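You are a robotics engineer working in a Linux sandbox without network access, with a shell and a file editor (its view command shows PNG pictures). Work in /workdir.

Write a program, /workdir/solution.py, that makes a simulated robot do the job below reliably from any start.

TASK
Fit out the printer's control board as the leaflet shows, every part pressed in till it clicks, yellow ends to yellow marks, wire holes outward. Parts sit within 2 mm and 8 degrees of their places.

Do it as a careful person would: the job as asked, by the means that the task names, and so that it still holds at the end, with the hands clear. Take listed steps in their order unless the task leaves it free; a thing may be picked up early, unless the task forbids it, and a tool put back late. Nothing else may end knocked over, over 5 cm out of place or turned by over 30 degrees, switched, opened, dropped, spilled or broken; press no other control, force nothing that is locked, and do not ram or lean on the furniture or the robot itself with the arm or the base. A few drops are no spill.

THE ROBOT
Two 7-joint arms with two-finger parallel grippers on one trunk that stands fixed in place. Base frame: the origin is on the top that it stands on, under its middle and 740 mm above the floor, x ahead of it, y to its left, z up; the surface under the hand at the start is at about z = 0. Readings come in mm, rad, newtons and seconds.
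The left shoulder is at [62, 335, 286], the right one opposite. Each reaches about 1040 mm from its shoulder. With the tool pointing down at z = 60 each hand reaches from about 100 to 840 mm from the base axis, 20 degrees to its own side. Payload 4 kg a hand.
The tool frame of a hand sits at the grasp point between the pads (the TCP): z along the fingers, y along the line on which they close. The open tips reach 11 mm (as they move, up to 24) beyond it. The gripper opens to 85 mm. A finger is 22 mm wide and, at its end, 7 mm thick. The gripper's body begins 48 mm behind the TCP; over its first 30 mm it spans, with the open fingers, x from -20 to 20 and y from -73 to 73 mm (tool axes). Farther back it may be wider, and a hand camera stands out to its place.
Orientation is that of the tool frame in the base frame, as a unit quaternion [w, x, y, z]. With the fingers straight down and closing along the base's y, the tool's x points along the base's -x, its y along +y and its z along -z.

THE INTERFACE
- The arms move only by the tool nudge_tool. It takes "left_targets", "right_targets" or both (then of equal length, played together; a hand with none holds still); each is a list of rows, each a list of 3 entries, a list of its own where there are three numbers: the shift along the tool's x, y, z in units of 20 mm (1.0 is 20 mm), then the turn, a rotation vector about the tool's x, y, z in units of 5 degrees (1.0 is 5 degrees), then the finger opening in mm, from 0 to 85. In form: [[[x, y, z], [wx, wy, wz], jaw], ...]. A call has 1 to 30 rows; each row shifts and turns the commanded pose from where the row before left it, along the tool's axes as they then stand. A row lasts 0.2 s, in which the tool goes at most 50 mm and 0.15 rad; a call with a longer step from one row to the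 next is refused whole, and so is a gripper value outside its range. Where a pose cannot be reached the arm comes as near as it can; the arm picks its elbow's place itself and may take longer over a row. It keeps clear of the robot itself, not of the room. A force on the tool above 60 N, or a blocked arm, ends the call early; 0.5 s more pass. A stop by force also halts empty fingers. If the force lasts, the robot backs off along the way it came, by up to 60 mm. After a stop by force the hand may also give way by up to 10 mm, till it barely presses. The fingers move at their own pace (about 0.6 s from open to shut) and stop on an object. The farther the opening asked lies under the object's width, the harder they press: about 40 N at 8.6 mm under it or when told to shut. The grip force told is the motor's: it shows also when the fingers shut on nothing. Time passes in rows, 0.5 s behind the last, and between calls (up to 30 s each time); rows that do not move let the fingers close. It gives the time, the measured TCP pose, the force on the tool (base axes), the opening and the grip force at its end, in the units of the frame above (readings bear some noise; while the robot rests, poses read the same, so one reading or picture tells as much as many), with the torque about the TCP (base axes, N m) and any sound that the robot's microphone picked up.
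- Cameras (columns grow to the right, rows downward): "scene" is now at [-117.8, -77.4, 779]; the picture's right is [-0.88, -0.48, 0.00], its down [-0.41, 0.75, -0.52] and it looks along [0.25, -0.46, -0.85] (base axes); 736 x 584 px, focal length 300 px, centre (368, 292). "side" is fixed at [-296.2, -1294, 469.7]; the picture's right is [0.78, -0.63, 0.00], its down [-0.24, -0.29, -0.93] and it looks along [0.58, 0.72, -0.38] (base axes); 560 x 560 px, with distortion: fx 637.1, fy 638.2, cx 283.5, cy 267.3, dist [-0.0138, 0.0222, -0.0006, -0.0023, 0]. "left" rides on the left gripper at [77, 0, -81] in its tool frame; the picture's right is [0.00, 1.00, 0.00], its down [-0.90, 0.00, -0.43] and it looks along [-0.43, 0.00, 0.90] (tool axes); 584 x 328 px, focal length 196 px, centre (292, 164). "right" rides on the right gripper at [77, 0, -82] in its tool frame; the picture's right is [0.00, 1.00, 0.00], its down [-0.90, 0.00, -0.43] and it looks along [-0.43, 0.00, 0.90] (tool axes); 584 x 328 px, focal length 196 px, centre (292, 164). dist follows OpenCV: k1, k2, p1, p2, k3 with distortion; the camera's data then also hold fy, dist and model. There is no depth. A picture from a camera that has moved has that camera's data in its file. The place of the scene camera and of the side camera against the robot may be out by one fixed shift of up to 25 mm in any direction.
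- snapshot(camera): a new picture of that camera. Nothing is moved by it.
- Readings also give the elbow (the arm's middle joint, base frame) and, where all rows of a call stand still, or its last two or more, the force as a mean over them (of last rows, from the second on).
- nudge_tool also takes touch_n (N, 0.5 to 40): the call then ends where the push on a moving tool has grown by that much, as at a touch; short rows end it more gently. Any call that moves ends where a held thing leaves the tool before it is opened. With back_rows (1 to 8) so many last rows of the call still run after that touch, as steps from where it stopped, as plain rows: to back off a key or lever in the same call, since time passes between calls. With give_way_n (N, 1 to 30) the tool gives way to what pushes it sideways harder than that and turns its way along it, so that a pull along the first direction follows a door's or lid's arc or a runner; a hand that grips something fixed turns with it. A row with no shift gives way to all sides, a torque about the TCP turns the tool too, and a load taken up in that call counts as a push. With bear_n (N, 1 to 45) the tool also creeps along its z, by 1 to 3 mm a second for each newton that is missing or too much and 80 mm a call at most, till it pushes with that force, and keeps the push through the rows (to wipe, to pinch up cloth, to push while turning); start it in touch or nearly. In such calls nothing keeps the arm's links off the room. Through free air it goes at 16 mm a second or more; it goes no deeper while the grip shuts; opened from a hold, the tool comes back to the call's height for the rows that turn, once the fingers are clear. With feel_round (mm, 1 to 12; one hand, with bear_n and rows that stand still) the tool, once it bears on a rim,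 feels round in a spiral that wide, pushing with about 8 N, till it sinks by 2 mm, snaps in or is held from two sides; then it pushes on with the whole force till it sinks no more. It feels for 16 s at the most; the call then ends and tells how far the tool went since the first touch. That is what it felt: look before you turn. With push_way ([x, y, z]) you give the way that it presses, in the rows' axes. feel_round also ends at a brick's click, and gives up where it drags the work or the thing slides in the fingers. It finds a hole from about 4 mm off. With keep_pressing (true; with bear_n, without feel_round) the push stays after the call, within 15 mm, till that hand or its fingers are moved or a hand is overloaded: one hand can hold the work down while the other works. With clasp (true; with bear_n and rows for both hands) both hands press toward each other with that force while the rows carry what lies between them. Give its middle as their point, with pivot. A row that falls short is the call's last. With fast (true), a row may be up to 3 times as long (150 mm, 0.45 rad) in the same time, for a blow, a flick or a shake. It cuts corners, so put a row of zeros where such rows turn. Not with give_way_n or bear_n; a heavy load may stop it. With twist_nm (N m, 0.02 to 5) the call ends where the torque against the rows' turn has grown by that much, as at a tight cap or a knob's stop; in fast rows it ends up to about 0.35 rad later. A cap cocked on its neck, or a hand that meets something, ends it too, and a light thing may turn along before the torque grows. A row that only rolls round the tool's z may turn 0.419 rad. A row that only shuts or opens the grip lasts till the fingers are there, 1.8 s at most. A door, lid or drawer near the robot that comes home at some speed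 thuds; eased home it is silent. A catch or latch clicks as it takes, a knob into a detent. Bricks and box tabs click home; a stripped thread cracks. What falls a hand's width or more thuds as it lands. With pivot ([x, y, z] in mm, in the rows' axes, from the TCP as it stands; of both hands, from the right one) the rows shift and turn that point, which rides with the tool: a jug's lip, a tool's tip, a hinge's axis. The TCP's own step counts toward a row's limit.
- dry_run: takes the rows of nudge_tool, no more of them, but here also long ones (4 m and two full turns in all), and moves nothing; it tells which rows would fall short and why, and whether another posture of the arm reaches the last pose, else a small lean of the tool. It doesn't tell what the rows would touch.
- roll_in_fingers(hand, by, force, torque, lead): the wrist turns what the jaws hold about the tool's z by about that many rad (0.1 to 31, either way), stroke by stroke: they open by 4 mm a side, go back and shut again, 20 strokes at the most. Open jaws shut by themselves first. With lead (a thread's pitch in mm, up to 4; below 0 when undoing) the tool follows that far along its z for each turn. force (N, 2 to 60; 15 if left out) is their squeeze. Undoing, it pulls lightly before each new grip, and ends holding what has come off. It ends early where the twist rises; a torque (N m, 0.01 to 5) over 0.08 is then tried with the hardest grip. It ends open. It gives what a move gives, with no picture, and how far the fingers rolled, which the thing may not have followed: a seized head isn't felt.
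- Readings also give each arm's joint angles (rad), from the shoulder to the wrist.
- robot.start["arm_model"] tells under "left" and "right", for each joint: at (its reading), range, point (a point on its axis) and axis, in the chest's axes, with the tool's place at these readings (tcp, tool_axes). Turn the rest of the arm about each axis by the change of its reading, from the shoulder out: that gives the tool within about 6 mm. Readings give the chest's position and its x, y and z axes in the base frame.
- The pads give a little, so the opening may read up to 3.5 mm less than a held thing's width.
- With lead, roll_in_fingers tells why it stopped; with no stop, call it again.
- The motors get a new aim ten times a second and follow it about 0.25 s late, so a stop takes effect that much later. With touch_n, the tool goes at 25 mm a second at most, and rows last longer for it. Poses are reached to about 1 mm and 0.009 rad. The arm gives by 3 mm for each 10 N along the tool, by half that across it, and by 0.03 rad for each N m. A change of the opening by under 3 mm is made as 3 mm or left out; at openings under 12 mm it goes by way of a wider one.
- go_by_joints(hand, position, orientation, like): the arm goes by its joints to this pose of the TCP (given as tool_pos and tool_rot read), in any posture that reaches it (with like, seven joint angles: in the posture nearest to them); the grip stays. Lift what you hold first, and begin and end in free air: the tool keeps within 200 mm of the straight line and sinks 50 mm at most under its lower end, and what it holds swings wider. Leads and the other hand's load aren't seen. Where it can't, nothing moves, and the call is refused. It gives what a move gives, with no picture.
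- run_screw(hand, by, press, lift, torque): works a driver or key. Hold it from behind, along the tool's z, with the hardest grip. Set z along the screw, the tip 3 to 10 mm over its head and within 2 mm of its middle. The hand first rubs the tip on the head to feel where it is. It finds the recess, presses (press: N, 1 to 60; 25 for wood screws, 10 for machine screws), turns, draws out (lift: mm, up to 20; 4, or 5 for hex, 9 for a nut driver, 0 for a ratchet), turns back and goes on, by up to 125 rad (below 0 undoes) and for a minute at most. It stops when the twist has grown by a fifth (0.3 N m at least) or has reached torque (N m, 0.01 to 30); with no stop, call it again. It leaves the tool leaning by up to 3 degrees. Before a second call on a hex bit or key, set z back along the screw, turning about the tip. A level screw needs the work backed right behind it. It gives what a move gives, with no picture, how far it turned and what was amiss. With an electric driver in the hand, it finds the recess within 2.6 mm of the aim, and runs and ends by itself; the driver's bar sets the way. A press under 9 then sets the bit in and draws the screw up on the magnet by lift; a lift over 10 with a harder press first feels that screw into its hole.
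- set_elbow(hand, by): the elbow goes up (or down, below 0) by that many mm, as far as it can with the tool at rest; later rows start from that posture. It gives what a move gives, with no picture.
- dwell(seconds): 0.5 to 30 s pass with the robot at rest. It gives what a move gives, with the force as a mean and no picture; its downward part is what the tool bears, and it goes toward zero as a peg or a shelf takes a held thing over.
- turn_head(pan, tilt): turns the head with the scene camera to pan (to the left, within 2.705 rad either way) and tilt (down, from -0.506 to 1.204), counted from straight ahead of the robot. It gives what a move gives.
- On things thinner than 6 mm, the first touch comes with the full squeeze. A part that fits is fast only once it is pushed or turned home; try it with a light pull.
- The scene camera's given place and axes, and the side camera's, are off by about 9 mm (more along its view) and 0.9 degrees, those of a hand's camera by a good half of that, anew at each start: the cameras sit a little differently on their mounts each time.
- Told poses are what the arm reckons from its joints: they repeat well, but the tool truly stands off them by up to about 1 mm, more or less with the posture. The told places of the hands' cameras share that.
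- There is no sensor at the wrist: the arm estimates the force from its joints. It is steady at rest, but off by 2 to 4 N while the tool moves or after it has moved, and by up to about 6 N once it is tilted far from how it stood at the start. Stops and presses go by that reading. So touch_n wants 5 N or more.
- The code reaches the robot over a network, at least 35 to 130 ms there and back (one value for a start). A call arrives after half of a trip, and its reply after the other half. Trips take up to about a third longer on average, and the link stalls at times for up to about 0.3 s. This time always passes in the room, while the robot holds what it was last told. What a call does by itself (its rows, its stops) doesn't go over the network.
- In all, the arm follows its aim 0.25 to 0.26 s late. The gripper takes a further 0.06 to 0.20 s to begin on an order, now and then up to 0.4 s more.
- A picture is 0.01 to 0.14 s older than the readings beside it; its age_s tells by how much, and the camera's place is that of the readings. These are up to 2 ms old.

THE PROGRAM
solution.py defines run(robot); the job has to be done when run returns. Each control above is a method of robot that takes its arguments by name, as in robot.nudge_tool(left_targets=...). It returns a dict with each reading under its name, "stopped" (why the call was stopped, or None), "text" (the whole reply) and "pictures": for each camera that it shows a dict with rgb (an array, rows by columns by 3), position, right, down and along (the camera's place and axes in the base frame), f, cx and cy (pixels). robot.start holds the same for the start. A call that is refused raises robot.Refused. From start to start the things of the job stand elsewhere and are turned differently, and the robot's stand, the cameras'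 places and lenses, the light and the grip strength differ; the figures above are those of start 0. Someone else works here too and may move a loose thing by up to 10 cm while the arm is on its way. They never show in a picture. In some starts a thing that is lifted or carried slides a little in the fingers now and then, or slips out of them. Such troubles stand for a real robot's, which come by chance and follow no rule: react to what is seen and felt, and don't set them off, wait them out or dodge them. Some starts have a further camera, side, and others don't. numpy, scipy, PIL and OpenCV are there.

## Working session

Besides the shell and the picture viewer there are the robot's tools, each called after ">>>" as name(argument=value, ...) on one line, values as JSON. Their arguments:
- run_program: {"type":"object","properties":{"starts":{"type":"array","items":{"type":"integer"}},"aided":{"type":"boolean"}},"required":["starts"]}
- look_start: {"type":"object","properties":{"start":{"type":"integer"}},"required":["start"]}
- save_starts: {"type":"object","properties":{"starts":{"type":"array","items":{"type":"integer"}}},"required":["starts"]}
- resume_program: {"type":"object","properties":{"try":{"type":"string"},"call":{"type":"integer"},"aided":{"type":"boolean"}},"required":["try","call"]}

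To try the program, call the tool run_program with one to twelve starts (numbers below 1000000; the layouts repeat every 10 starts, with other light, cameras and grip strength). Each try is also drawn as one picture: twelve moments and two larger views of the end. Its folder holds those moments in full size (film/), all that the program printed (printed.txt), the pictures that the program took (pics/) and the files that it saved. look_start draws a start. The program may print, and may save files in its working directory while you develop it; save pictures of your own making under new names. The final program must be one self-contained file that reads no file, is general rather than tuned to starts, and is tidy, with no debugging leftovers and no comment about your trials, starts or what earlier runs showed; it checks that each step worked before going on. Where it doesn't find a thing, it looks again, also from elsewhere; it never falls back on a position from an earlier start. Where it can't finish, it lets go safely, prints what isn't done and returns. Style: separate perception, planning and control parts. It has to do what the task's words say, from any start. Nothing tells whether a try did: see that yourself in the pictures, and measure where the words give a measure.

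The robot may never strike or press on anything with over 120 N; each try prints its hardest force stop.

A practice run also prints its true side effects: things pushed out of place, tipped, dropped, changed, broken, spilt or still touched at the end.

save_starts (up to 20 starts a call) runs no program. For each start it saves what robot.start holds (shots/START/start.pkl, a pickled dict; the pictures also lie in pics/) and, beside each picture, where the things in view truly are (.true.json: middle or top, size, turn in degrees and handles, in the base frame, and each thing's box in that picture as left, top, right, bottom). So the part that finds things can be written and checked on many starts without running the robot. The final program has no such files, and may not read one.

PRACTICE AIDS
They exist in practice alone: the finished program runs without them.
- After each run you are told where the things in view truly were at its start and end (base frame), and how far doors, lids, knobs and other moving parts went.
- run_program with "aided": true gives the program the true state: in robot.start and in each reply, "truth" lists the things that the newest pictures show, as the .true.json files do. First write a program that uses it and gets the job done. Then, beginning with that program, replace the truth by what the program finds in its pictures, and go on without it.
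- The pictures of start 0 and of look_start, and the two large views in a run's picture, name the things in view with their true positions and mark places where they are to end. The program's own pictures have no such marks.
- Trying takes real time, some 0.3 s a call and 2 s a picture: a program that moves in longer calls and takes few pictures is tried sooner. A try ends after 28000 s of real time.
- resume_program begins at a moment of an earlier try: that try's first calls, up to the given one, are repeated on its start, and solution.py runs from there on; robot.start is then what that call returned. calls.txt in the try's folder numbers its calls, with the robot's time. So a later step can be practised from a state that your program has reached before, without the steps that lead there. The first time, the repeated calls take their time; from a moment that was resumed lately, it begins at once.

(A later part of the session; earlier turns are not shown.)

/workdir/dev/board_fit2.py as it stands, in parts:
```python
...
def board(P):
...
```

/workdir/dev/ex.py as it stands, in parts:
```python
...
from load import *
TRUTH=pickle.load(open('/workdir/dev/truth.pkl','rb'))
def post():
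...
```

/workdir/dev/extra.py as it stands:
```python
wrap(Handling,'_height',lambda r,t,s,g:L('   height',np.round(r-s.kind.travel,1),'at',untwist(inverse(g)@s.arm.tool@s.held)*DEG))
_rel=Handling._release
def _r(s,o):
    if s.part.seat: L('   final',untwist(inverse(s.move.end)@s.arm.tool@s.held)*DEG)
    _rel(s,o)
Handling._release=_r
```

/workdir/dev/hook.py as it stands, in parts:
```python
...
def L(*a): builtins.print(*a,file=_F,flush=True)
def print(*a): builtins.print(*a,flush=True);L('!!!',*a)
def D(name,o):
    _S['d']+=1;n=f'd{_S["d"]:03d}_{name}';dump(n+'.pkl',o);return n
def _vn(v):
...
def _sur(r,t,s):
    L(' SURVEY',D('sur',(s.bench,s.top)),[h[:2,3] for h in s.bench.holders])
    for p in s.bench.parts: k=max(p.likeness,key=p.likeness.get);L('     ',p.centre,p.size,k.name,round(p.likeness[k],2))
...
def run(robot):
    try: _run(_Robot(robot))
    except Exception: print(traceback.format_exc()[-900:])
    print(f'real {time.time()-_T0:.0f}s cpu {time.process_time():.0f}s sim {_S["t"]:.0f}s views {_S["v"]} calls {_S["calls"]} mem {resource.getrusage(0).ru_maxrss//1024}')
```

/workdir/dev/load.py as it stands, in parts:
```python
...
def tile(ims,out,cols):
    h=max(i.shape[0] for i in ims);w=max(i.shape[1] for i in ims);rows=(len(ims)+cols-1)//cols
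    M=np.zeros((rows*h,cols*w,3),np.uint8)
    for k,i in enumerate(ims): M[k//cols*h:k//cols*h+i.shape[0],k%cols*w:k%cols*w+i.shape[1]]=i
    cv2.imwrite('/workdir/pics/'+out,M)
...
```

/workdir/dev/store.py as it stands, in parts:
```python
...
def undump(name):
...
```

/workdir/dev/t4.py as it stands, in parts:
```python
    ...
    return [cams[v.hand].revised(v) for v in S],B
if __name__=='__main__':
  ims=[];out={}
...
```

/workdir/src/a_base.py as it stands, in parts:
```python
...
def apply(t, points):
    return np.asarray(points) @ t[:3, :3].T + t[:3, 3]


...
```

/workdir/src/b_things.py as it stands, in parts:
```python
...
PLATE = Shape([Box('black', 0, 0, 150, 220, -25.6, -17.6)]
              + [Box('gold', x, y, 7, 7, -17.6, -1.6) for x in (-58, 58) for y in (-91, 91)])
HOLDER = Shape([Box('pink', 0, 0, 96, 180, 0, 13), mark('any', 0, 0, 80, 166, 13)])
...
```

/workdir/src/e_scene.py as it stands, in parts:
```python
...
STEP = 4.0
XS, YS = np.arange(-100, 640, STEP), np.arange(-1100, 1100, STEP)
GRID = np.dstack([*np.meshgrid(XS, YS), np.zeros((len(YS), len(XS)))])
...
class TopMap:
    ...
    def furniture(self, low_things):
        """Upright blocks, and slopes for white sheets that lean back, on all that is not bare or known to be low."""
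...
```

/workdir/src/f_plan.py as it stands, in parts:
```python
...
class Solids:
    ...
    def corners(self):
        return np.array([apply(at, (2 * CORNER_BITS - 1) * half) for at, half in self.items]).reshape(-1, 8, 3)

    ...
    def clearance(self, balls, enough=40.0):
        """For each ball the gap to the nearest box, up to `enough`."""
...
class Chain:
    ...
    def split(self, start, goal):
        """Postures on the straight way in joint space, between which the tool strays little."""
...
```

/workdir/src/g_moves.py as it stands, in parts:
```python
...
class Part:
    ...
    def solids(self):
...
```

>>> run_program(starts=[10,11,12,13,14,15,16,17,18,19], aided=true)

```text
start 10: the program ran to its end; ended at 3058 s after 1645 calls; force stops 0; side effects: none; picture: runs/017_start10/film.png
truly, at the start (base frame, mm): stepper driver middle [417.0, -192.0, 7.0], turned 49.0 degrees; stepper driver middle [424.0, -365.0, 7.0], turned 24.0 degrees; stepper driver middle [408.0, -408.0, 11.0], turned 83.0 degrees; stepper driver middle [322.0, -328.0, 11.0], turned 50.0 degrees; extruder driver middle [333.0, -113.0, 7.0], turned -85.0 degrees; blade fuse middle [375.0, -690.0, 3.0], turned 108.0 degrees; blade fuse middle [358.0, -498.0, 3.0], turned -17.0 degrees; blade fuse middle [182.0, -902.0, 3.0], turned -89.0 degrees; wide terminal block middle [367.0, -305.0, 7.0], turned -101.0 degrees; wide terminal block middle [89.0, -889.0, 7.0], turned 110.0 degrees; narrow terminal block middle [114.0, -608.0, 6.0], turned 147.0 degrees; narrow terminal block middle [347.0, -608.0, 6.0], turned 30.0 degrees; plug-in relay middle [92.0, -133.0, 8.0], turned -164.0 degrees; radio module middle [46.0, -510.0, 8.0], turned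 140.0 degrees; fan bridge middle [383.0, -822.0, 16.0], turned -95.0 degrees; thing middle [555.0, -20.0, 83.0], turned 90.0 degrees
truly, at the end (base frame, mm): stepper driver middle [281.0, -420.0, 40.0], turned -90.0 degrees; stepper driver middle [281.0, -510.0, 40.0], turned -90.0 degrees; stepper driver middle [281.0, -450.0, 40.0], turned -90.0 degrees; stepper driver middle [281.0, -480.0, 40.0], turned -90.0 degrees; extruder driver middle [281.0, -540.0, 40.0], turned -89.0 degrees; blade fuse middle [235.0, -412.0, 33.0], turned 91.0 degrees; blade fuse middle [242.0, -426.0, 38.0], turned 90.0 degrees; blade fuse middle [241.0, -450.0, 38.0], turned -90.0 degrees; wide terminal block middle [197.0, -458.0, 39.0], turned -91.0 degrees; wide terminal block middle [197.0, -414.0, 39.0], turned -90.0 degrees; narrow terminal block middle [197.0, -502.0, 39.0], turned -90.0 degrees; narrow terminal block middle [197.0, -542.0, 39.0], turned -90.0 degrees; plug-in relay middle [239.0, -510.0, 39.0], turned 90.0 degrees; radio module middle [241.0, -550.0, 36.0], turned -90.0 degrees; fan bridge middle [281.0, -480.0, 46.0], turned -90.0 degrees; parts holder middle [220.0, -720.0, 7.0], turned -90.0 degrees
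Y: the fingers did not get round the stepper driver
Z2: the fingers did not get round the stepper driver
Z2: the fingers did not get round the stepper driver
Z2: the left hand lost its part
15A: the 15 A fuse did not click in
10A: the 10 A fuse did not click in
10A: the left hand lost its part
10A: no 10 A fuse was found
10A: no 10 A fuse was found
FANS: the fan bridge no longer lies as it was seen
FANS: the fingers did not close rightly on the fan bridge
Not fitted: 10A (10 A fuse)
real 2587s cpu 288s sim 3058s views 345 calls 1645 mem 351

start 11: the program ran to its end; ended at 2788 s after 1435 calls; force stops 0; side effects: none; picture: runs/017_start11/film.png
truly, at the start (base frame, mm): stepper driver middle [218.0, -186.0, 7.0], turned -101.0 degrees; stepper driver middle [55.0, -91.0, 7.0], turned 119.0 degrees; stepper driver middle [431.0, -814.0, 11.0], turned -129.0 degrees; stepper driver middle [19.0, -624.0, 11.0], turned -20.0 degrees; extruder driver middle [345.0, -246.0, 7.0], turned 77.0 degrees; blade fuse middle [342.0, -751.0, 3.0], turned -54.0 degrees; blade fuse middle [256.0, -383.0, 3.0], turned 179.0 degrees; blade fuse middle [261.0, -810.0, 3.0], turned -93.0 degrees; wide terminal block middle [32.0, -414.0, 7.0], turned 93.0 degrees; wide terminal block middle [112.0, -662.0, 7.0], turned -99.0 degrees; narrow terminal block middle [5.0, -539.0, 6.0], turned 94.0 degrees; narrow terminal block middle [366.0, -820.0, 6.0], turned 19.0 degrees; plug-in relay middle [349.0, -496.0, 8.0], turned -48.0 degrees; radio module middle [46.0, -569.0, 8.0], turned 148.0 degrees; fan bridge middle [328.0, -625.0, 16.0], turned -87.0 degrees; thing middle [505.0, -70.0, 83.0], turned 90.0 degrees
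truly, at the end (base frame, mm): stepper driver middle [217.0, -186.0, 7.0], turned -101.0 degrees; stepper driver middle [231.0, -500.0, 40.0], turned -91.0 degrees; stepper driver middle [431.0, -814.0, 11.0], turned -129.0 degrees; stepper driver middle [231.0, -470.0, 40.0], turned -90.0 degrees; extruder driver middle [231.0, -590.0, 40.0], turned -90.0 degrees; blade fuse middle [342.0, -751.0, 3.0], turned -54.0 degrees; blade fuse middle [191.0, -476.0, 38.0], turned 90.0 degrees; blade fuse middle [191.0, -500.0, 38.0], turned -90.0 degrees; wide terminal block middle [147.0, -464.0, 39.0], turned -90.0 degrees; wide terminal block middle [147.0, -508.0, 39.0], turned -90.0 degrees; narrow terminal block middle [147.0, -552.0, 39.0], turned -91.0 degrees; narrow terminal block middle [147.0, -592.0, 39.0], turned -91.0 degrees; plug-in relay middle [189.0, -560.0, 39.0], turned -90.0 degrees; radio module middle [193.0, -600.0, 40.0], turned -89.0 degrees; fan bridge middle [328.0, -625.0, 16.0], turned -87.0 degrees; parts holder middle [170.0, -770.0, 7.0], turned -90.0 degrees
Y: the left hand found no way to [ 233. -483.   95.] (the left arm did not get to its posture: None)
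Z1: the stepper driver is hemmed in
Z1: the stepper driver is hemmed in
Z1: the stepper driver is hemmed in
Z1: the stepper driver is hemmed in
Z1: the stepper driver is hemmed in
Z2: no grasp was found for the stepper driver
Z2: the stepper driver is hemmed in
Z2: no grasp was found for the stepper driver
Z2: no grasp was found for the stepper driver
Z2: no grasp was found for the stepper driver
Z1: the stepper driver is hemmed in
Z1: no grasp was found for the stepper driver
Z1: the stepper driver is hemmed in
Z1: no grasp was found for the stepper driver
Z1: no grasp was found for the stepper driver
Z2: the stepper driver is hemmed in
Z2: no grasp was found for the stepper driver
Z2: no grasp was found for the stepper driver
Z2: no grasp was found for the stepper driver
Z2: no grasp was found for the stepper driver
10A: the 10 A fuse is hemmed in
10A: no grasp was found for the 10 A fuse
10A: no grasp was found for the 10 A fuse
10A: no grasp was found for the 10 A fuse
10A: no grasp was found for the 10 A fuse
10A: no grasp was found for the 10 A fuse
10A: no grasp was found for the 10 A fuse
10A: no grasp was found for the 10 A fuse
10A: no grasp was found for the 10 A fuse
10A: no grasp was found for the 10 A fuse
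RELAY: the relay no longer lies as it was seen
FANS: no grasp was found for the fan bridge
FANS: the fan bridge is hemmed in
FANS: the fan bridge is hemmed in
FANS: no grasp was found for the fan bridge
FANS: the fan bridge is hemmed in
FANS: the fan bridge is hemmed in
FANS: no grasp was found for the fan bridge
FANS: the fan bridge is hemmed in
FANS: no grasp was found for the fan bridge
FANS: the fan bridge is hemmed in
Not fitted: Z1 (stepper driver), Z2 (stepper driver), 10A (10 A fuse), FANS (fan bridge)
real 2361s cpu 360s sim 2788s views 326 calls 1435 mem 365

start 12: the program ran to its end; ended at 3770 s after 1934 calls; force stops 0; side effects: none; picture: runs/017_start12/film.png
truly, at the start (base frame, mm): stepper driver middle [373.0, -98.0, 7.0], turned 26.0 degrees; stepper driver middle [372.0, -69.0, 7.0], turned -14.0 degrees; stepper driver middle [130.0, -297.0, 11.0], turned -73.0 degrees; stepper driver middle [346.0, -282.0, 11.0], turned -130.0 degrees; extruder driver middle [126.0, 142.0, 7.0], turned 161.0 degrees; blade fuse middle [148.0, -395.0, 3.0], turned 29.0 degrees; blade fuse middle [127.0, -42.0, 3.0], turned -173.0 degrees; blade fuse middle [96.0, -395.0, 3.0], turned 143.0 degrees; wide terminal block middle [98.0, -122.0, 7.0], turned 68.0 degrees; wide terminal block middle [450.0, -563.0, 7.0], turned -34.0 degrees; narrow terminal block middle [389.0, -181.0, 6.0], turned 104.0 degrees; narrow terminal block middle [355.0, -655.0, 6.0], turned 152.0 degrees; plug-in relay middle [133.0, -190.0, 8.0], turned 79.0 degrees; radio module middle [160.0, -656.0, 8.0], turned 46.0 degrees; fan bridge middle [334.0, -499.0, 20.0], turned -90.0 degrees; leaflet middle [555.0, -186.0, 133.0], turned -100.0 degrees
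truly, at the end (base frame, mm): stepper driver middle [281.0, -280.0, 40.0], turned -90.0 degrees; stepper driver middle [281.0, -220.0, 41.0], turned -90.0 degrees; stepper driver middle [130.0, -297.0, 11.0], turned -73.0 degrees; stepper driver middle [281.0, -250.0, 40.0], turned -90.0 degrees; extruder driver middle [281.0, -340.0, 40.0], turned -90.0 degrees; blade fuse middle [241.0, -202.0, 38.0], turned 90.0 degrees; blade fuse middle [241.0, -226.0, 38.0], turned 90.0 degrees; blade fuse middle [241.0, -250.0, 38.0], turned 90.0 degrees; wide terminal block middle [197.0, -258.0, 39.0], turned -90.0 degrees; wide terminal block middle [450.0, -563.0, 7.0], turned -34.0 degrees; narrow terminal block middle [197.0, -342.0, 39.0], turned -90.0 degrees; narrow terminal block middle [197.0, -302.0, 39.0], turned -90.0 degrees; plug-in relay middle [239.0, -310.0, 39.0], turned 90.0 degrees; radio module middle [241.0, -350.0, 36.0], turned -90.0 degrees; fan bridge middle [281.0, -280.0, 46.0], turned 90.0 degrees; parts holder middle [220.0, -520.0, 7.0], turned -90.0 degrees
X: the right hand lost its part
Z1: no stepper driver was found
Z2: no stepper driver was found
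Z2: no stepper driver was found
10A: the fingers did not close rightly on the 10 A fuse
RELAY: the fingers did not close rightly on the relay
RELAY: the relay did not click in
RELAY: the relay did not click in
POWER: the wide terminal block is hemmed in
POWER: the fingers did not close rightly on the fan bridge
POWER: the wide terminal block is hemmed in
POWER: the right hand lost its part
POWER: no grasp was found for the wide terminal block
POWER: no grasp was found for the wide terminal block
POWER: no grasp was found for the wide terminal block
POWER: no grasp was found for the wide terminal block
POWER: no grasp was found for the wide terminal block
POWER: no grasp was found for the wide terminal block
FANS: the fan bridge no longer lies as it was seen
Not fitted: Z2 (stepper driver), POWER (wide terminal block)
real 3133s cpu 351s sim 3770s views 379 calls 1934 mem 383

start 13: the program ran to its end; ended at 5166 s after 2536 calls; force stops 1, the hardest at 60 N; side effects: none; picture: runs/017_start13/film.png
truly, at the start (base frame, mm): stepper driver middle [65.0, -97.0, 7.0], turned 60.0 degrees; stepper driver middle [399.0, -196.0, 7.0], turned 65.0 degrees; stepper driver middle [349.0, -131.0, 11.0], turned 84.0 degrees; stepper driver middle [78.0, -144.0, 11.0], turned 159.0 degrees; extruder driver middle [100.0, 106.0, 7.0], turned -18.0 degrees; blade fuse middle [361.0, -349.0, 3.0], turned 127.0 degrees; blade fuse middle [337.0, -35.0, 3.0], turned 133.0 degrees; wide terminal block middle [222.0, -58.0, 10.0], turned 151.0 degrees; wide terminal block middle [299.0, -343.0, 7.0], turned -35.0 degrees; narrow terminal block middle [387.0, 7.0, 6.0], turned -88.0 degrees; narrow terminal block middle [354.0, -287.0, 6.0],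 turned -6.0 degrees; plug-in relay middle [106.0, -208.0, 8.0], turned 90.0 degrees; radio module middle [62.0, -198.0, 8.0], turned -70.0 degrees; fan bridge middle [319.0, -482.0, 16.0], turned 89.0 degrees; leaflet middle [538.0, -89.0, 133.0], turned -85.0 degrees; thing middle [525.0, -620.0, 83.0], turned 90.0 degrees
truly, at the end (base frame, mm): stepper driver middle [281.0, -120.0, 41.0], turned -87.0 degrees; stepper driver middle [248.0, -178.0, 33.0], turned 121.0 degrees; stepper driver middle [281.0, -210.0, 40.0], turned -90.0 degrees; stepper driver middle [281.0, -180.0, 40.0], turned -90.0 degrees; extruder driver middle [281.0, -240.0, 40.0], turned -91.0 degrees; blade fuse middle [241.0, -102.0, 38.0], turned 90.0 degrees; blade fuse middle [241.0, -126.0, 38.0], turned 90.0 degrees; blade fuse middle [241.0, -150.0, 38.0], turned 90.0 degrees; wide terminal block middle [197.0, -158.0, 39.0], turned -89.0 degrees; wide terminal block middle [197.0, -114.0, 39.0], turned -90.0 degrees; narrow terminal block middle [197.0, -202.0, 39.0], turned -91.0 degrees; narrow terminal block middle [197.0, -242.0, 39.0], turned -90.0 degrees; plug-in relay middle [239.0, -210.0, 39.0], turned -90.0 degrees; radio module middle [241.0, -250.0, 36.0], turned -91.0 degrees; fan bridge middle [281.0, -180.0, 46.0], turned -90.0 degrees; fan duct middle [305.0, 871.0, 7.0], turned -90.0 degrees
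Z1: the right hand lost its part
Z1: the right hand found no way to [ 283. -162.   96.] (the right arm did not get to its posture: None)
Z1: the stepper driver did not click in
Z1: the stepper driver did not click in
Z1: the fingers did not get round the stepper driver
Z2: the fingers did not close rightly on the stepper driver
Z2: the fingers did not close rightly on the stepper driver
Z2: no grasp was found for the stepper driver
E: the right hand found no way to [ 283. -222.   95.] (the right arm did not get to its posture: None)
RELAY: the fingers did not close rightly on the relay
RELAY: the relay did not click in
RELAY: the relay no longer lies as it was seen
RELAY: the relay no longer lies as it was seen
RELAY: no relay was found
All parts are fitted.
real 4134s cpu 525s sim 5166s views 483 calls 2536 mem 354

start 14: the program ran to its end; ended at 3188 s after 1761 calls; force stops 0; side effects: none; picture: runs/017_start14/film.png
truly, at the start (base frame, mm): stepper driver middle [185.0, -63.0, 13.0], turned 71.0 degrees; stepper driver middle [289.0, 10.0, 7.0], turned 148.0 degrees; stepper driver middle [81.0, -32.0, 11.0], turned 149.0 degrees; stepper driver middle [316.0, -261.0, 15.0], turned 115.0 degrees; extruder driver middle [312.0, 124.0, 7.0], turned -70.0 degrees; blade fuse middle [351.0, -561.0, 3.0], turned -81.0 degrees; blade fuse middle [373.0, 135.0, 3.0], turned -115.0 degrees; blade fuse middle [220.0, -543.0, 3.0], turned -169.0 degrees; wide terminal block middle [360.0, -193.0, 7.0], turned -138.0 degrees; wide terminal block middle [171.0, -570.0, 7.0], turned 66.0 degrees; narrow terminal block middle [321.0, 200.0, 6.0], turned 174.0 degrees; narrow terminal block middle [362.0, -291.0, 6.0], turned 155.0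 degrees; plug-in relay middle [103.0, 136.0, 8.0], turned -55.0 degrees; radio module middle [140.0, -112.0, 8.0], turned -90.0 degrees; fan bridge middle [360.0, -428.0, 16.0], turned 75.0 degrees; leaflet middle [498.0, -106.0, 133.0], turned -91.0 degrees
truly, at the end (base frame, mm): stepper driver middle [185.0, -63.0, 13.0], turned 71.0 degrees; stepper driver middle [281.0, -120.0, 40.0], turned -91.0 degrees; stepper driver middle [81.0, -32.0, 11.0], turned 149.0 degrees; stepper driver middle [316.0, -261.0, 15.0], turned 115.0 degrees; extruder driver middle [281.0, -240.0, 40.0], turned -90.0 degrees; blade fuse middle [241.0, -102.0, 38.0], turned 90.0 degrees; blade fuse middle [241.0, -126.0, 38.0], turned 90.0 degrees; blade fuse middle [241.0, -150.0, 38.0], turned 90.0 degrees; wide terminal block middle [197.0, -158.0, 39.0], turned -89.0 degrees; wide terminal block middle [197.0, -114.0, 39.0], turned -90.0 degrees; narrow terminal block middle [197.0, -202.0, 39.0], turned -90.0 degrees; narrow terminal block middle [197.0, -242.0, 39.0], turned -90.0 degrees; plug-in relay middle [239.0, -210.0, 39.0], turned 90.0 degrees; radio module middle [241.0, -250.0, 36.0], turned -90.0 degrees; fan bridge middle [281.0, -180.0, 46.0], turned 90.0 degrees; fan duct middle [305.0, 870.0, 7.0], turned -90.0 degrees
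X: the stepper driver no longer lies as it was seen
Y: the stepper driver is hemmed in
Y: the stepper driver is hemmed in
Y: the right hand found no way to [ 38. 162.  55.]
Y: the stepper driver is hemmed in
Y: no grasp was found for the stepper driver
Z1: no grasp was found for the stepper driver
Z1: the stepper driver is hemmed in
Z1: no grasp was found for the stepper driver
Z1: no grasp was found for the stepper driver
Z1: the stepper driver is hemmed in
Z2: the stepper driver is hemmed in
Z2: the stepper driver is hemmed in
Z2: the stepper driver is hemmed in
Z2: the stepper driver is hemmed in
Z2: the stepper driver is hemmed in
Y: the stepper driver is hemmed in
Y: no grasp was found for the stepper driver
Y: no grasp was found for the stepper driver
Y: no grasp was found for the stepper driver
Y: the stepper driver is hemmed in
Z1: the stepper driver is hemmed in
Z1: the stepper driver is hemmed in
Z1: the stepper driver is hemmed in
Z1: the stepper driver is hemmed in
Z1: the stepper driver is hemmed in
Z2: the stepper driver is hemmed in
Z2: the stepper driver is hemmed in
Z2: the stepper driver is hemmed in
Z2: the stepper driver is hemmed in
Z2: the stepper driver is hemmed in
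RELAY: the fingers did not close rightly on the relay
RELAY: the relay no longer lies as it was seen
RELAY: the fingers did not close rightly on the relay
RELAY: the relay no longer lies as it was seen
RELAY: the fingers did not get round the relay
RELAY: the right hand found no way to [ 332. -411.   52.] (the right arm did not get to its posture: None)
RELAY: the relay no longer lies as it was seen
RELAY: the relay no longer lies as it was seen
Not fitted: Y (stepper driver), Z1 (stepper driver), Z2 (stepper driver)
real 2769s cpu 460s sim 3188s views 389 calls 1761 mem 337

start 15: the program ran to its end; ended at 3148 s after 1666 calls; force stops 0; side effects: none; picture: runs/017_start15/film.png
truly, at the start (base frame, mm): stepper driver middle [88.0, -97.0, 7.0], turned -170.0 degrees; stepper driver middle [141.0, -421.0, 15.0], turned 41.0 degrees; stepper driver middle [62.0, -581.0, 11.0], turned 127.0 degrees; stepper driver middle [39.0, -777.0, 11.0], turned -99.0 degrees; extruder driver middle [-13.0, -227.0, 7.0], turned 139.0 degrees; blade fuse middle [277.0, -384.0, 3.0], turned 17.0 degrees; blade fuse middle [27.0, -169.0, 3.0], turned 122.0 degrees; blade fuse middle [28.0, -821.0, 3.0], turned 142.0 degrees; wide terminal block middle [306.0, -585.0, 7.0], turned -86.0 degrees; wide terminal block middle [74.0, -702.0, 7.0], turned -127.0 degrees; narrow terminal block middle [-16.0, -365.0, 6.0], turned -20.0 degrees; narrow terminal block middle [269.0, -791.0, 6.0], turned 111.0 degrees; plug-in relay middle [320.0, -398.0, 8.0], turned 175.0 degrees; radio module middle [57.0, -513.0, 8.0], turned -116.0 degrees; fan bridge middle [320.0, -797.0, 16.0], turned 90.0 degrees; thing middle [505.0, -70.0, 83.0], turned 90.0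 degrees
truly, at the end (base frame, mm): stepper driver middle [231.0, -560.0, 40.0], turned -90.0 degrees; stepper driver middle [231.0, -500.0, 40.0], turned -90.0 degrees; stepper driver middle [231.0, -470.0, 40.0], turned -90.0 degrees; stepper driver middle [231.0, -530.0, 40.0], turned -90.0 degrees; extruder driver middle [231.0, -590.0, 40.0], turned -90.0 degrees; blade fuse middle [191.0, -452.0, 38.0], turned 90.0 degrees; blade fuse middle [191.0, -476.0, 38.0], turned 90.0 degrees; blade fuse middle [191.0, -500.0, 38.0], turned -90.0 degrees; wide terminal block middle [147.0, -508.0, 39.0], turned -91.0 degrees; wide terminal block middle [147.0, -464.0, 39.0], turned -90.0 degrees; narrow terminal block middle [-16.0, -365.0, 6.0], turned -20.0 degrees; narrow terminal block middle [269.0, -791.0, 6.0], turned 111.0 degrees; plug-in relay middle [189.0, -560.0, 39.0], turned 90.0 degrees; radio module middle [191.0, -600.0, 37.0], turned -90.0 degrees; fan bridge middle [320.0, -797.0, 16.0], turned 90.0 degrees; parts holder middle [170.0, -770.0, 7.0], turned -90.0 degrees
X: the right hand found no way to [ 233. -446.   90.]
Y: the right hand found no way to [ 286. -251.   37.]
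15A: the 15 A fuse did not click in
RELAY: the relay is hemmed in
RELAY: the relay is hemmed in
RELAY: no grasp was found for the relay
RELAY: the fingers did not close rightly on the relay
RELAY: the fingers did not close rightly on the relay
RELAY: the fingers did not close rightly on the relay
RELAY: the fingers did not close rightly on the relay
RELAY: the fingers did not close rightly on the relay
RELAY: the relay did not click in
FAN: no grasp was found for the narrow terminal block
FAN: the narrow terminal block is hemmed in
FAN: the narrow terminal block is hemmed in
FAN: no grasp was found for the narrow terminal block
FAN: the narrow terminal block is hemmed in
HOT END: no grasp was found for the narrow terminal block
HOT END: the narrow terminal block is hemmed in
HOT END: no grasp was found for the narrow terminal block
HOT END: the narrow terminal block is hemmed in
HOT END: no grasp was found for the narrow terminal block
FAN: the narrow terminal block is hemmed in
FAN: no grasp was found for the narrow terminal block
FAN: the narrow terminal block is hemmed in
FAN: no grasp was found for the narrow terminal block
FAN: the narrow terminal block is hemmed in
HOT END: no grasp was found for the narrow terminal block
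HOT END: the narrow terminal block is hemmed in
HOT END: no grasp was found for the narrow terminal block
HOT END: the narrow terminal block is hemmed in
HOT END: no grasp was found for the narrow terminal block
FANS: the fan bridge is hemmed in
FANS: no grasp was found for the fan bridge
FANS: the fan bridge is hemmed in
FANS: no grasp was found for the fan bridge
FANS: the fan bridge is hemmed in
FANS: no grasp was found for the fan bridge
FANS: the fan bridge is hemmed in
FANS: no grasp was found for the fan bridge
FANS: the fan bridge is hemmed in
FANS: no grasp was found for the fan bridge
Not fitted: FAN (narrow terminal block), HOT END (narrow terminal block), FANS (fan bridge)
real 2754s cpu 393s sim 3148s views 364 calls 1666 mem 314

start 16: the program ran to its end; ended at 6644 s after 3082 calls; force stops 0; side effects: none; picture: runs/017_start16/film.png
truly, at the start (base frame, mm): stepper driver middle [239.0, -309.0, 7.0], turned 153.0 degrees; stepper driver middle [53.0, -410.0, 7.0], turned 51.0 degrees; stepper driver middle [52.0, -470.0, 11.0], turned 41.0 degrees; stepper driver middle [346.0, -506.0, 11.0], turned -74.0 degrees; extruder driver middle [272.0, -255.0, 7.0], turned -98.0 degrees; blade fuse middle [63.0, -521.0, 3.0], turned 17.0 degrees; blade fuse middle [306.0, -630.0, 3.0], turned 50.0 degrees; blade fuse middle [203.0, -652.0, 6.0], turned -70.0 degrees; wide terminal block middle [299.0, -418.0, 7.0], turned 137.0 degrees; wide terminal block middle [40.0, -746.0, 7.0], turned -100.0 degrees; narrow terminal block middle [4.0, -570.0, 6.0], turned -2.0 degrees; narrow terminal block middle [19.0, -667.0, 6.0], turned -91.0 degrees; plug-in relay middle [279.0, -490.0, 8.0], turned -84.0 degrees; radio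 module middle [270.0, -584.0, 12.0], turned 165.0 degrees; fan bridge middle [320.0, -752.0, 16.0], turned -85.0 degrees; thing middle [505.0, -70.0, 83.0], turned 90.0 degrees
truly, at the end (base frame, mm): stepper driver middle [239.0, -309.0, 7.0], turned 153.0 degrees; stepper driver middle [53.0, -410.0, 7.0], turned 51.0 degrees; stepper driver middle [65.0, -597.0, 11.0], turned 14.0 degrees; stepper driver middle [346.0, -506.0, 11.0], turned -74.0 degrees; extruder driver middle [272.0, -255.0, 7.0], turned -98.0 degrees; blade fuse middle [63.0, -521.0, 3.0], turned 17.0 degrees; blade fuse middle [306.0, -630.0, 3.0], turned 50.0 degrees; blade fuse middle [203.0, -652.0, 6.0], turned -70.0 degrees; wide terminal block middle [299.0, -418.0, 7.0], turned 137.0 degrees; wide terminal block middle [40.0, -746.0, 7.0], turned -100.0 degrees; narrow terminal block middle [4.0, -570.0, 6.0], turned -2.0 degrees; narrow terminal block middle [19.0, -667.0, 6.0], turned -91.0 degrees; plug-in relay middle [279.0, -490.0, 8.0], turned -84.0 degrees; radio module middle [270.0, -584.0, 12.0], turned 165.0 degrees; fan bridge middle [320.0, -752.0, 16.0], turned -85.0 degrees; parts holder middle [170.0, -770.0, 7.0], turned -90.0 degrees
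lock is hemmed in
FAN: the narrow terminal block is hemmed in
HOT END: the narrow terminal block no longer lies as it was seen
HOT END: the narrow terminal block is hemmed in
HOT END: the narrow terminal block is hemmed in
HOT END: the narrow terminal block is hemmed in
HOT END: the narrow terminal block is hemmed in
BED: the wide terminal block is hemmed in
BED: the fingers did not close rightly on the wide terminal block
BED: the wide terminal block no longer lies as it was seen
BED: the wide terminal block no longer lies as it was seen
BED: the wide terminal block is hemmed in
POWER: the wide terminal block is hemmed in
POWER: the wide terminal block is hemmed in
POWER: the wide terminal block is hemmed in
POWER: the wide terminal block is hemmed in
POWER: the wide terminal block is hemmed in
FAN: the narrow terminal block is hemmed in
FAN: the stepper driver no longer lies as it was seen
FAN: the narrow terminal block is hemmed in
FAN: the narrow terminal block is hemmed in
FAN: the narrow terminal block is hemmed in
HOT END: the narrow terminal block is hemmed in
HOT END: the narrow terminal block is hemmed in
HOT END: the narrow terminal block is hemmed in
HOT END: the narrow terminal block is hemmed in
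HOT END: the narrow terminal block is hemmed in
BED: the wide terminal block no longer lies as it was seen
BED: the wide terminal block no longer lies as it was seen
BED: the wide terminal block is hemmed in
BED: the wide terminal block is hemmed in
BED: the wide terminal block is hemmed in
POWER: the wide terminal block is hemmed in
POWER: the wide terminal block is hemmed in
POWER: the wide terminal block is hemmed in
POWER: the wide terminal block is hemmed in
POWER: the wide terminal block is hemmed in
FANS: the fan bridge is hemmed in
FANS: the fan bridge is hemmed in
FANS: the fan bridge is hemmed in
FANS: the fan bridge is hemmed in
FANS: the fan bridge is hemmed in
FANS: the fan bridge is hemmed in
FANS: no grasp was found for the fan bridge
FANS: the fan bridge is hemmed in
FANS: no grasp was found for the fan bridge
FANS: the fan bridge is hemmed in
Not fitted: X (stepper driver), Y (stepper driver), Z1 (stepper driver), Z2 (stepper driver), E (extruder driver), 20A (20 A fuse), 15A (15 A fuse), 10A (10 A fuse), RELAY (relay), RADIO (radio module), FAN (narrow terminal block), HOT END (narrow terminal block), BED (wide terminal block), POWER (wide terminal block), FANS (fan bridge)
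real 6043s cpu 1909s sim 6644s views 797 calls 3082 mem 342

start 17: the program ran to its end; ended at 3878 s after 1916 calls; force stops 0; side effects: none; picture: runs/017_start17/film.png
truly, at the start (base frame, mm): stepper driver middle [106.0, 161.0, 7.0], turned -85.0 degrees; stepper driver middle [398.0, 40.0, 7.0], turned 85.0 degrees; stepper driver middle [326.0, -113.0, 11.0], turned 131.0 degrees; stepper driver middle [439.0, -415.0, 11.0], turned -122.0 degrees; extruder driver middle [109.0, 2.0, 7.0], turned 119.0 degrees; blade fuse middle [298.0, -466.0, 3.0], turned 92.0 degrees; blade fuse middle [147.0, -167.0, 3.0], turned -135.0 degrees; blade fuse middle [375.0, -451.0, 3.0], turned 93.0 degrees; wide terminal block middle [394.0, -123.0, 7.0], turned -136.0 degrees; wide terminal block middle [105.0, -210.0, 7.0], turned 154.0 degrees; narrow terminal block middle [329.0, 102.0, 6.0], turned -55.0 degrees; narrow terminal block middle [355.0, -174.0, 6.0], turned -107.0 degrees; plug-in relay middle [93.0, 45.0, 8.0], turned -19.0 degrees; radio module middle [389.0, -334.0, 8.0], turned -31.0 degrees; fan bridge middle [43.0, -482.0, 16.0], turned -93.0 degrees; leaflet middle [549.0, -145.0, 133.0], turned -96.0 degrees
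truly, at the end (base frame, mm): stepper driver middle [281.0, -180.0, 40.0], turned -91.0 degrees; stepper driver middle [281.0, -120.0, 40.0], turned -90.0 degrees; stepper driver middle [281.0, -150.0, 40.0], turned -91.0 degrees; stepper driver middle [281.0, -210.0, 40.0], turned -89.0 degrees; extruder driver middle [281.0, -239.0, 41.0], turned -90.0 degrees; blade fuse middle [246.0, -102.0, 43.0], turned 91.0 degrees; blade fuse middle [241.0, -126.0, 38.0], turned 90.0 degrees; blade fuse middle [240.0, -150.0, 38.0], turned 90.0 degrees; wide terminal block middle [197.0, -158.0, 39.0], turned -90.0 degrees; wide terminal block middle [197.0, -114.0, 39.0], turned -90.0 degrees; narrow terminal block middle [197.0, -202.0, 39.0], turned 90.0 degrees; narrow terminal block middle [197.0, -242.0, 39.0], turned -90.0 degrees; plug-in relay middle [88.0, 46.0, 8.0], turned -7.0 degrees; radio module middle [241.0, -250.0, 36.0], turned -90.0 degrees; fan bridge middle [282.0, -171.0, 54.0], turned -90.0 degrees; new fan middle [205.0, 600.0, 8.0], turned -82.0 degrees
Z1: the stepper driver no longer lies as it was seen
E: the fingers did not get round the extruder driver
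E: the extruder driver no longer lies as it was seen
15A: the 15 A fuse is hemmed in
RELAY: the fingers did not close rightly on the relay
RELAY: no relay was found
RELAY: no relay was found
Not fitted: RELAY (relay)
real 2940s cpu 299s sim 3878s views 385 calls 1916 mem 345

start 18: the program ran to its end; ended at 3747 s after 2808 calls; force stops 0; side effects: none; picture: runs/017_start18/film.png
truly, at the start (base frame, mm): stepper driver middle [355.0, -41.0, 7.0], turned 164.0 degrees; stepper driver middle [134.0, -71.0, 7.0], turned 16.0 degrees; stepper driver middle [206.0, -311.0, 11.0], turned -170.0 degrees; stepper driver middle [117.0, -147.0, 11.0], turned -22.0 degrees; extruder driver middle [112.0, -222.0, 7.0], turned -85.0 degrees; blade fuse middle [380.0, -485.0, 3.0], turned 90.0 degrees; blade fuse middle [303.0, -70.0, 11.0], turned 176.0 degrees; blade fuse middle [350.0, -167.0, 3.0], turned 79.0 degrees; wide terminal block middle [405.0, -190.0, 7.0], turned -110.0 degrees; wide terminal block middle [395.0, -340.0, 7.0], turned -104.0 degrees; narrow terminal block middle [129.0, -265.0, 6.0], turned -10.0 degrees; narrow terminal block middle [141.0, -385.0, 6.0], turned -74.0 degrees; plug-in relay middle [131.0, 171.0, 8.0], turned 29.0 degrees; radio module middle [336.0, -287.0, 8.0], turned 90.0 degrees; fan bridge middle [307.0, -430.0, 20.0], turned -85.0 degrees; leaflet middle [549.0, -237.0, 133.0], turned -89.0 degrees
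truly, at the end (base frame, mm): stepper driver middle [281.0, -150.0, 40.0], turned -91.0 degrees; stepper driver middle [281.0, -120.0, 40.0], turned -90.0 degrees; stepper driver middle [281.0, -180.0, 40.0], turned -90.0 degrees; stepper driver middle [281.0, -210.0, 40.0], turned -89.0 degrees; extruder driver middle [281.0, -240.0, 40.0], turned -89.0 degrees; blade fuse middle [243.0, -102.0, 40.0], turned 90.0 degrees; blade fuse middle [241.0, -126.0, 38.0], turned 90.0 degrees; blade fuse middle [241.0, -150.0, 38.0], turned 90.0 degrees; wide terminal block middle [197.0, -158.0, 39.0], turned -90.0 degrees; wide terminal block middle [197.0, -114.0, 39.0], turned -90.0 degrees; narrow terminal block middle [197.0, -242.0, 39.0], turned -90.0 degrees; narrow terminal block middle [69.0, -9.0, 7.0], turned 114.0 degrees; plug-in relay middle [239.0, -210.0, 39.0], turned -90.0 degrees; radio module middle [241.0, -250.0, 36.0], turned -90.0 degrees; fan bridge middle [281.0, -180.0, 46.0], turned 90.0 degrees; new fan middle [205.0, 600.0, 8.0], turned -82.0 degrees
RELAY: the fingers did not close rightly on the relay
RELAY: the relay no longer lies as it was seen
RELAY: the fingers did not close rightly on the relay
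RELAY: the fingers did not close rightly on the relay
HOT END: the left hand found no way to [ 100. -126.   46.] (the left arm did not get to its posture: None)
HOT END: no narrow terminal block was found
HOT END: no narrow terminal block was found
Not fitted: HOT END (narrow terminal block)
real 3219s cpu 231s sim 3747s views 313 calls 2808 mem 335

start 19: the program ran to its end; ended at 4858 s after 2275 calls; force stops 0; side effects: none; picture: runs/017_start19/film.png
truly, at the start (base frame, mm): stepper driver middle [336.0, -83.0, 7.0], turned -161.0 degrees; stepper driver middle [62.0, -26.0, 7.0], turned -135.0 degrees; stepper driver middle [395.0, -118.0, 11.0], turned 44.0 degrees; stepper driver middle [329.0, -255.0, 11.0], turned -117.0 degrees; extruder driver middle [151.0, -114.0, 7.0], turned 76.0 degrees; blade fuse middle [251.0, -604.0, 3.0], turned -84.0 degrees; blade fuse middle [347.0, 13.0, 3.0], turned 165.0 degrees; blade fuse middle [44.0, -252.0, 3.0], turned -162.0 degrees; wide terminal block middle [334.0, 141.0, 7.0], turned -4.0 degrees; wide terminal block middle [385.0, -252.0, 7.0], turned 122.0 degrees; narrow terminal block middle [306.0, 75.0, 6.0], turned 87.0 degrees; narrow terminal block middle [358.0, -185.0, 6.0], turned 154.0 degrees; plug-in relay middle [141.0, 207.0, 8.0], turned 74.0 degrees; radio module middle [243.0, -350.0, 16.0], turned 89.0 degrees; fan bridge middle [371.0, -547.0, 16.0], turned -72.0 degrees; leaflet middle [541.0, -163.0, 133.0], turned -94.0 degrees
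truly, at the end (base frame, mm): stepper driver middle [401.0, -84.0, 7.0], turned -164.0 degrees; stepper driver middle [62.0, -26.0, 7.0], turned -135.0 degrees; stepper driver middle [45.0, -188.0, 7.0], turned -165.0 degrees; stepper driver middle [329.0, -255.0, 11.0], turned -117.0 degrees; extruder driver middle [281.0, -240.0, 40.0], turned -90.0 degrees; blade fuse middle [241.0, -102.0, 38.0], turned 90.0 degrees; blade fuse middle [241.0, -126.0, 38.0], turned 90.0 degrees; blade fuse middle [241.0, -150.0, 38.0], turned 90.0 degrees; wide terminal block middle [197.0, -114.0, 39.0], turned -90.0 degrees; wide terminal block middle [197.0, -158.0, 39.0], turned -90.0 degrees; narrow terminal block middle [197.0, -242.0, 39.0], turned -90.0 degrees; narrow terminal block middle [197.0, -202.0, 39.0], turned -90.0 degrees; plug-in relay middle [239.0, -210.0, 39.0], turned 89.0 degrees; radio module middle [301.0, -352.0, 22.0], turned 26.0 degrees; fan bridge middle [371.0, -547.0, 16.0], turned -72.0 degrees; new fan middle [205.0, 600.0, 8.0], turned -82.0 degrees
ies as it was seen
X: the fingers did not get round the stepper driver
X: the stepper driver is hemmed in
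X: the stepper driver is hemmed in
X: the stepper driver is hemmed in
Y: no grasp was found for the stepper driver
Y: the stepper driver is hemmed in
Y: no grasp was found for the stepper driver
Y: the stepper driver is hemmed in
Y: no grasp was found for the stepper driver
Z1: the stepper driver is hemmed in
Z1: no grasp was found for the stepper driver
Z1: the stepper driver is hemmed in
Z1: no grasp was found for the stepper driver
Z1: the stepper driver is hemmed in
Z2: no grasp was found for the stepper driver
Z2: the stepper driver is hemmed in
Z2: no grasp was found for the stepper driver
Z2: the stepper driver is hemmed in
Z2: no grasp was found for the stepper driver
X: the stepper driver is hemmed in
X: no grasp was found for the stepper driver
X: the stepper driver is hemmed in
X: no grasp was found for the stepper driver
X: the stepper driver is hemmed in
Y: no grasp was found for the stepper driver
Y: the stepper driver is hemmed in
Y: no grasp was found for the stepper driver
Y: the stepper driver is hemmed in
Y: no grasp was found for the stepper driver
Z1: the stepper driver is hemmed in
Z1: no grasp was found for the stepper driver
Z1: the stepper driver is hemmed in
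Z1: no grasp was found for the stepper driver
Z1: the stepper driver is hemmed in
Z2: no grasp was found for the stepper driver
Z2: the stepper driver is hemmed in
Z2: no grasp was found for the stepper driver
Z2: the stepper driver is hemmed in
Z2: no grasp was found for the stepper driver
20A: the fingers did not get round the 20 A fuse
20A: the fingers did not get round the 20 A fuse
10A: the fingers did not get round the 10 A fuse
RELAY: the fingers did not close rightly on the relay
RELAY: the relay no longer lies as it was seen
RADIO: the fingers did not close rightly on the radio module
RADIO: the left hand lost its part
RADIO: no radio module was found
RADIO: no radio module was found
FAN: the right hand found no way to [ 197. -263.   81.]
FANS: the fan bridge is hemmed in
FANS: no grasp was found for the fan bridge
FANS: no grasp was found for the fan bridge
FANS: no grasp was found for the fan bridge
FANS: no grasp was found for the fan bridge
FANS: no fan bridge was found
Not fitted: X (stepper driver), Y (stepper driver), Z1 (stepper driver), Z2 (stepper driver), RADIO (radio module), FANS (fan bridge)
real 3956s cpu 704s sim 4858s views 441 calls 2275 mem 374
```

```bash
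cd /workdir/dev && cat /tmp/free.txt | head -3; python3 - <<'E'
s=open('hook.py').read()
s=s.replace("def print(*a): builtins.print(*a,flush=True);L('!!!',*a)","def print(*a):\n    L('!!!',*a);_S['n']=_S.get('n',0)+1\n    if str(a[0]).startswith(('Not fit','All parts','Stopped','real','Traceback')) or 'Error' in str(a[0]): builtins.print(*[str(x)[-400:] for x in a],flush=True)")
s=s.replace("print(f'real {","print(f'real {_S.get(\"n\",1)-1} troubles {")
open('hook.py','w').write(s)
E
cat > bm.py <<'E'
from load import *
import sys
TRUTH=pickle.load(open('/workdir/dev/truth.pkl','rb'))
def benchmap(b,top,s,sc=2):
    P=np.c_[GRID.reshape(-1,3),np.zeros(GRID.size//3)]
    im=np.zeros(GRID.shape,'u1')
    if top is not None: im[top.seen]=50;im[top.bare]=130
    for z,c in((5,2),(120,0)): im[...,c][(b.furniture.clearance(P+(0,0,z,0))<0).reshape(GRID.shape[:2])]=200
    im=cv2.resize(im,None,fx=sc,fy=sc,interpolation=0);px=lambda p:np.rint((np.asarray(p)[...,:2]-(XS[0],YS[0]))/STEP*sc).astype('i')
    for t in TRUTH[s%10]:
        if t['name'] in('thing','leaflet'): cv2.polylines(im,[px(cv2.boxPoints((t['centre'][:2],t['size'][:2],t['yaw'])))],True,(0,255,0))
        else: cv2.circle(im,px(t['centre']).tolist(),1,(0,255,0),-1)
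    for p in b.parts:
        for c in p.solids().corners(): cv2.polylines(im,[cv2.convexHull(px(c))],True,(255,255,255) if p.kind else (0,255,255))
    for h in b.holders: cv2.polylines(im,[cv2.convexHull(px(apply(h,HOLDER.outline)))],True,(255,0,255))
    cv2.polylines(im,[cv2.convexHull(px(apply(b.board,PLATE.outline)))],True,(0,0,0))
    y=px(b.board[:3,3])[1];im=im[max(0,y-135*sc):y+135*sc,10*sc:175*sc];cv2.putText(im,str(s),(2,14),0,.5,(255,255,255));return im
if __name__=='__main__':
    ims=[]
    for d in sorted(glob.glob(f'/workdir/runs/{int(sys.argv[1]):03d}_*')):
        b,top=undump(glob.glob(d+'/d*_sur.pkl')[0]);ims.append(benchmap(b,top,int(d.split('start')[1])))
    tile(ims,'m.png',5)
E
python3 bm.py 17; for s in 10 11 12 13 14 15 16 17 18 19; do echo $s; grep CAL ../runs/017_start$s/log.txt | awk 'NR%2==0' | cut -c15-130; done
```

```text
               total        used        free      shared  buff/cache   available
Mem:            3984        1770        1765          13         683        2213
Swap:              0           0           0
10
 [-3.1  1.6 10.   0.1 -0.4 -0. ] board [ 245.3 -480.7   26.3    0.     0.5   -0.1] 0.6 5.4s
 [ 4.3  2.9 -5.1 -0.1  0.2  0.2] board [ 245.3 -480.4   25.5    0.     0.1    0. ] 0.45 4.2s
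11
 [-0.4  3.3  2.  -0.3  0.1  0.3] board [ 195.2 -530.1   25.9   -0.1    0.3   -0.2] 0.8 5.6s
 [-1.4  2.6 -3.1 -0.1 -0.1  0.5] board [ 194.5 -530.6   25.4    0.3    0.2   -0.5] 0.6 4.6s
12
 [ 4.4 -1.6  6.4  0.4 -0.8 -0.2] board [ 244.6 -280.3   26.8    0.    -0.     0. ] 0.45 5.2s
 [ 1.4  0.1 -0.   0.6  0.1 -0.6] board [ 244.7 -280.2   25.4   -0.1   -0.     0.3] 0.45 6.3s
13
 [ 5.3 -0.7 -2.4 -0.4  0.2 -0.2] board [ 245.1 -179.9   25.9    0.     0.1    0.4] 0.45 5.6s
 [-0.2  1.1  2.5 -0.9 -0.7  0.7] board [ 244.8 -180.2   26.8   -0.2   -0.5   -0.7] 0.45 7.7s
14
 [ 1.2 -5.  -1.6  0.6 -0.4  0.1] board [ 244.9 -180.1   25.6    0.1   -0.    -0.1] 0.6 5.3s
 [2.  1.  1.4 0.1 0.2 0.4] board [ 245.3 -180.    26.4   -0.1   -0.1    0.1] 0.6 6.7s
15
 [-0.6  0.7  7.  -0.1 -0.5  0. ] board [ 195.2 -530.2   25.9   -0.1   -0.1   -0.1] 0.6 6.5s
 [ 0.2 -6.4  2.7  0.2  0.4  0. ] board [ 194.9 -530.4   25.5    0.2    0.1    0.1] 0.8 5.5s
16
 [ 10.6 -11.3  -2.2  -2.    1.1  -1.5] board [ 194.7 -538.7   27.2    0.2    0.1    2. ] 0.45 7.3s
 [-0.   0.4 12.4 -0.3 -0.3 -0.6] board [ 194.6 -531.2   25.8    0.1    0.1    0.5] 0.6 4.2s
17
 [ 5.9  1.9 -0.4 -0.7 -0.  -0.1] board [ 245.8 -179.2   24.5    0.     0.     0.5] 0.45 5.1s
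 [  0.7  -0.3 -13.9  -0.2  -0.4   0.1] board [ 244.7 -180.6   26.8    0.1    0.2    0.2] 0.45 8.1s
18
 [  5.   -2.2 -12.9   0.1   0.3  -0.3] board [ 245.4 -179.8   26.7    0.     0.     0.3] 0.8 4.8s
 [ 2.2  1.5 -0.8  0.3 -0.  -0.7] board [ 245.4 -181.3   26.3   -0.3   -0.3    0.3] 0.8 6.1s
19
 [-2.3 -0.2  3.9  0.2  0.5  0.1] board [ 245.3 -179.8   25.6    0.2    0.2    0. ] 1.0 4.4s
 [-0.6 -2.9 -0.3  0.6  0.5  0.4] board [ 243.8 -179.7   26.2   -0.     0.1   -0. ] 0.6 6.3s
```

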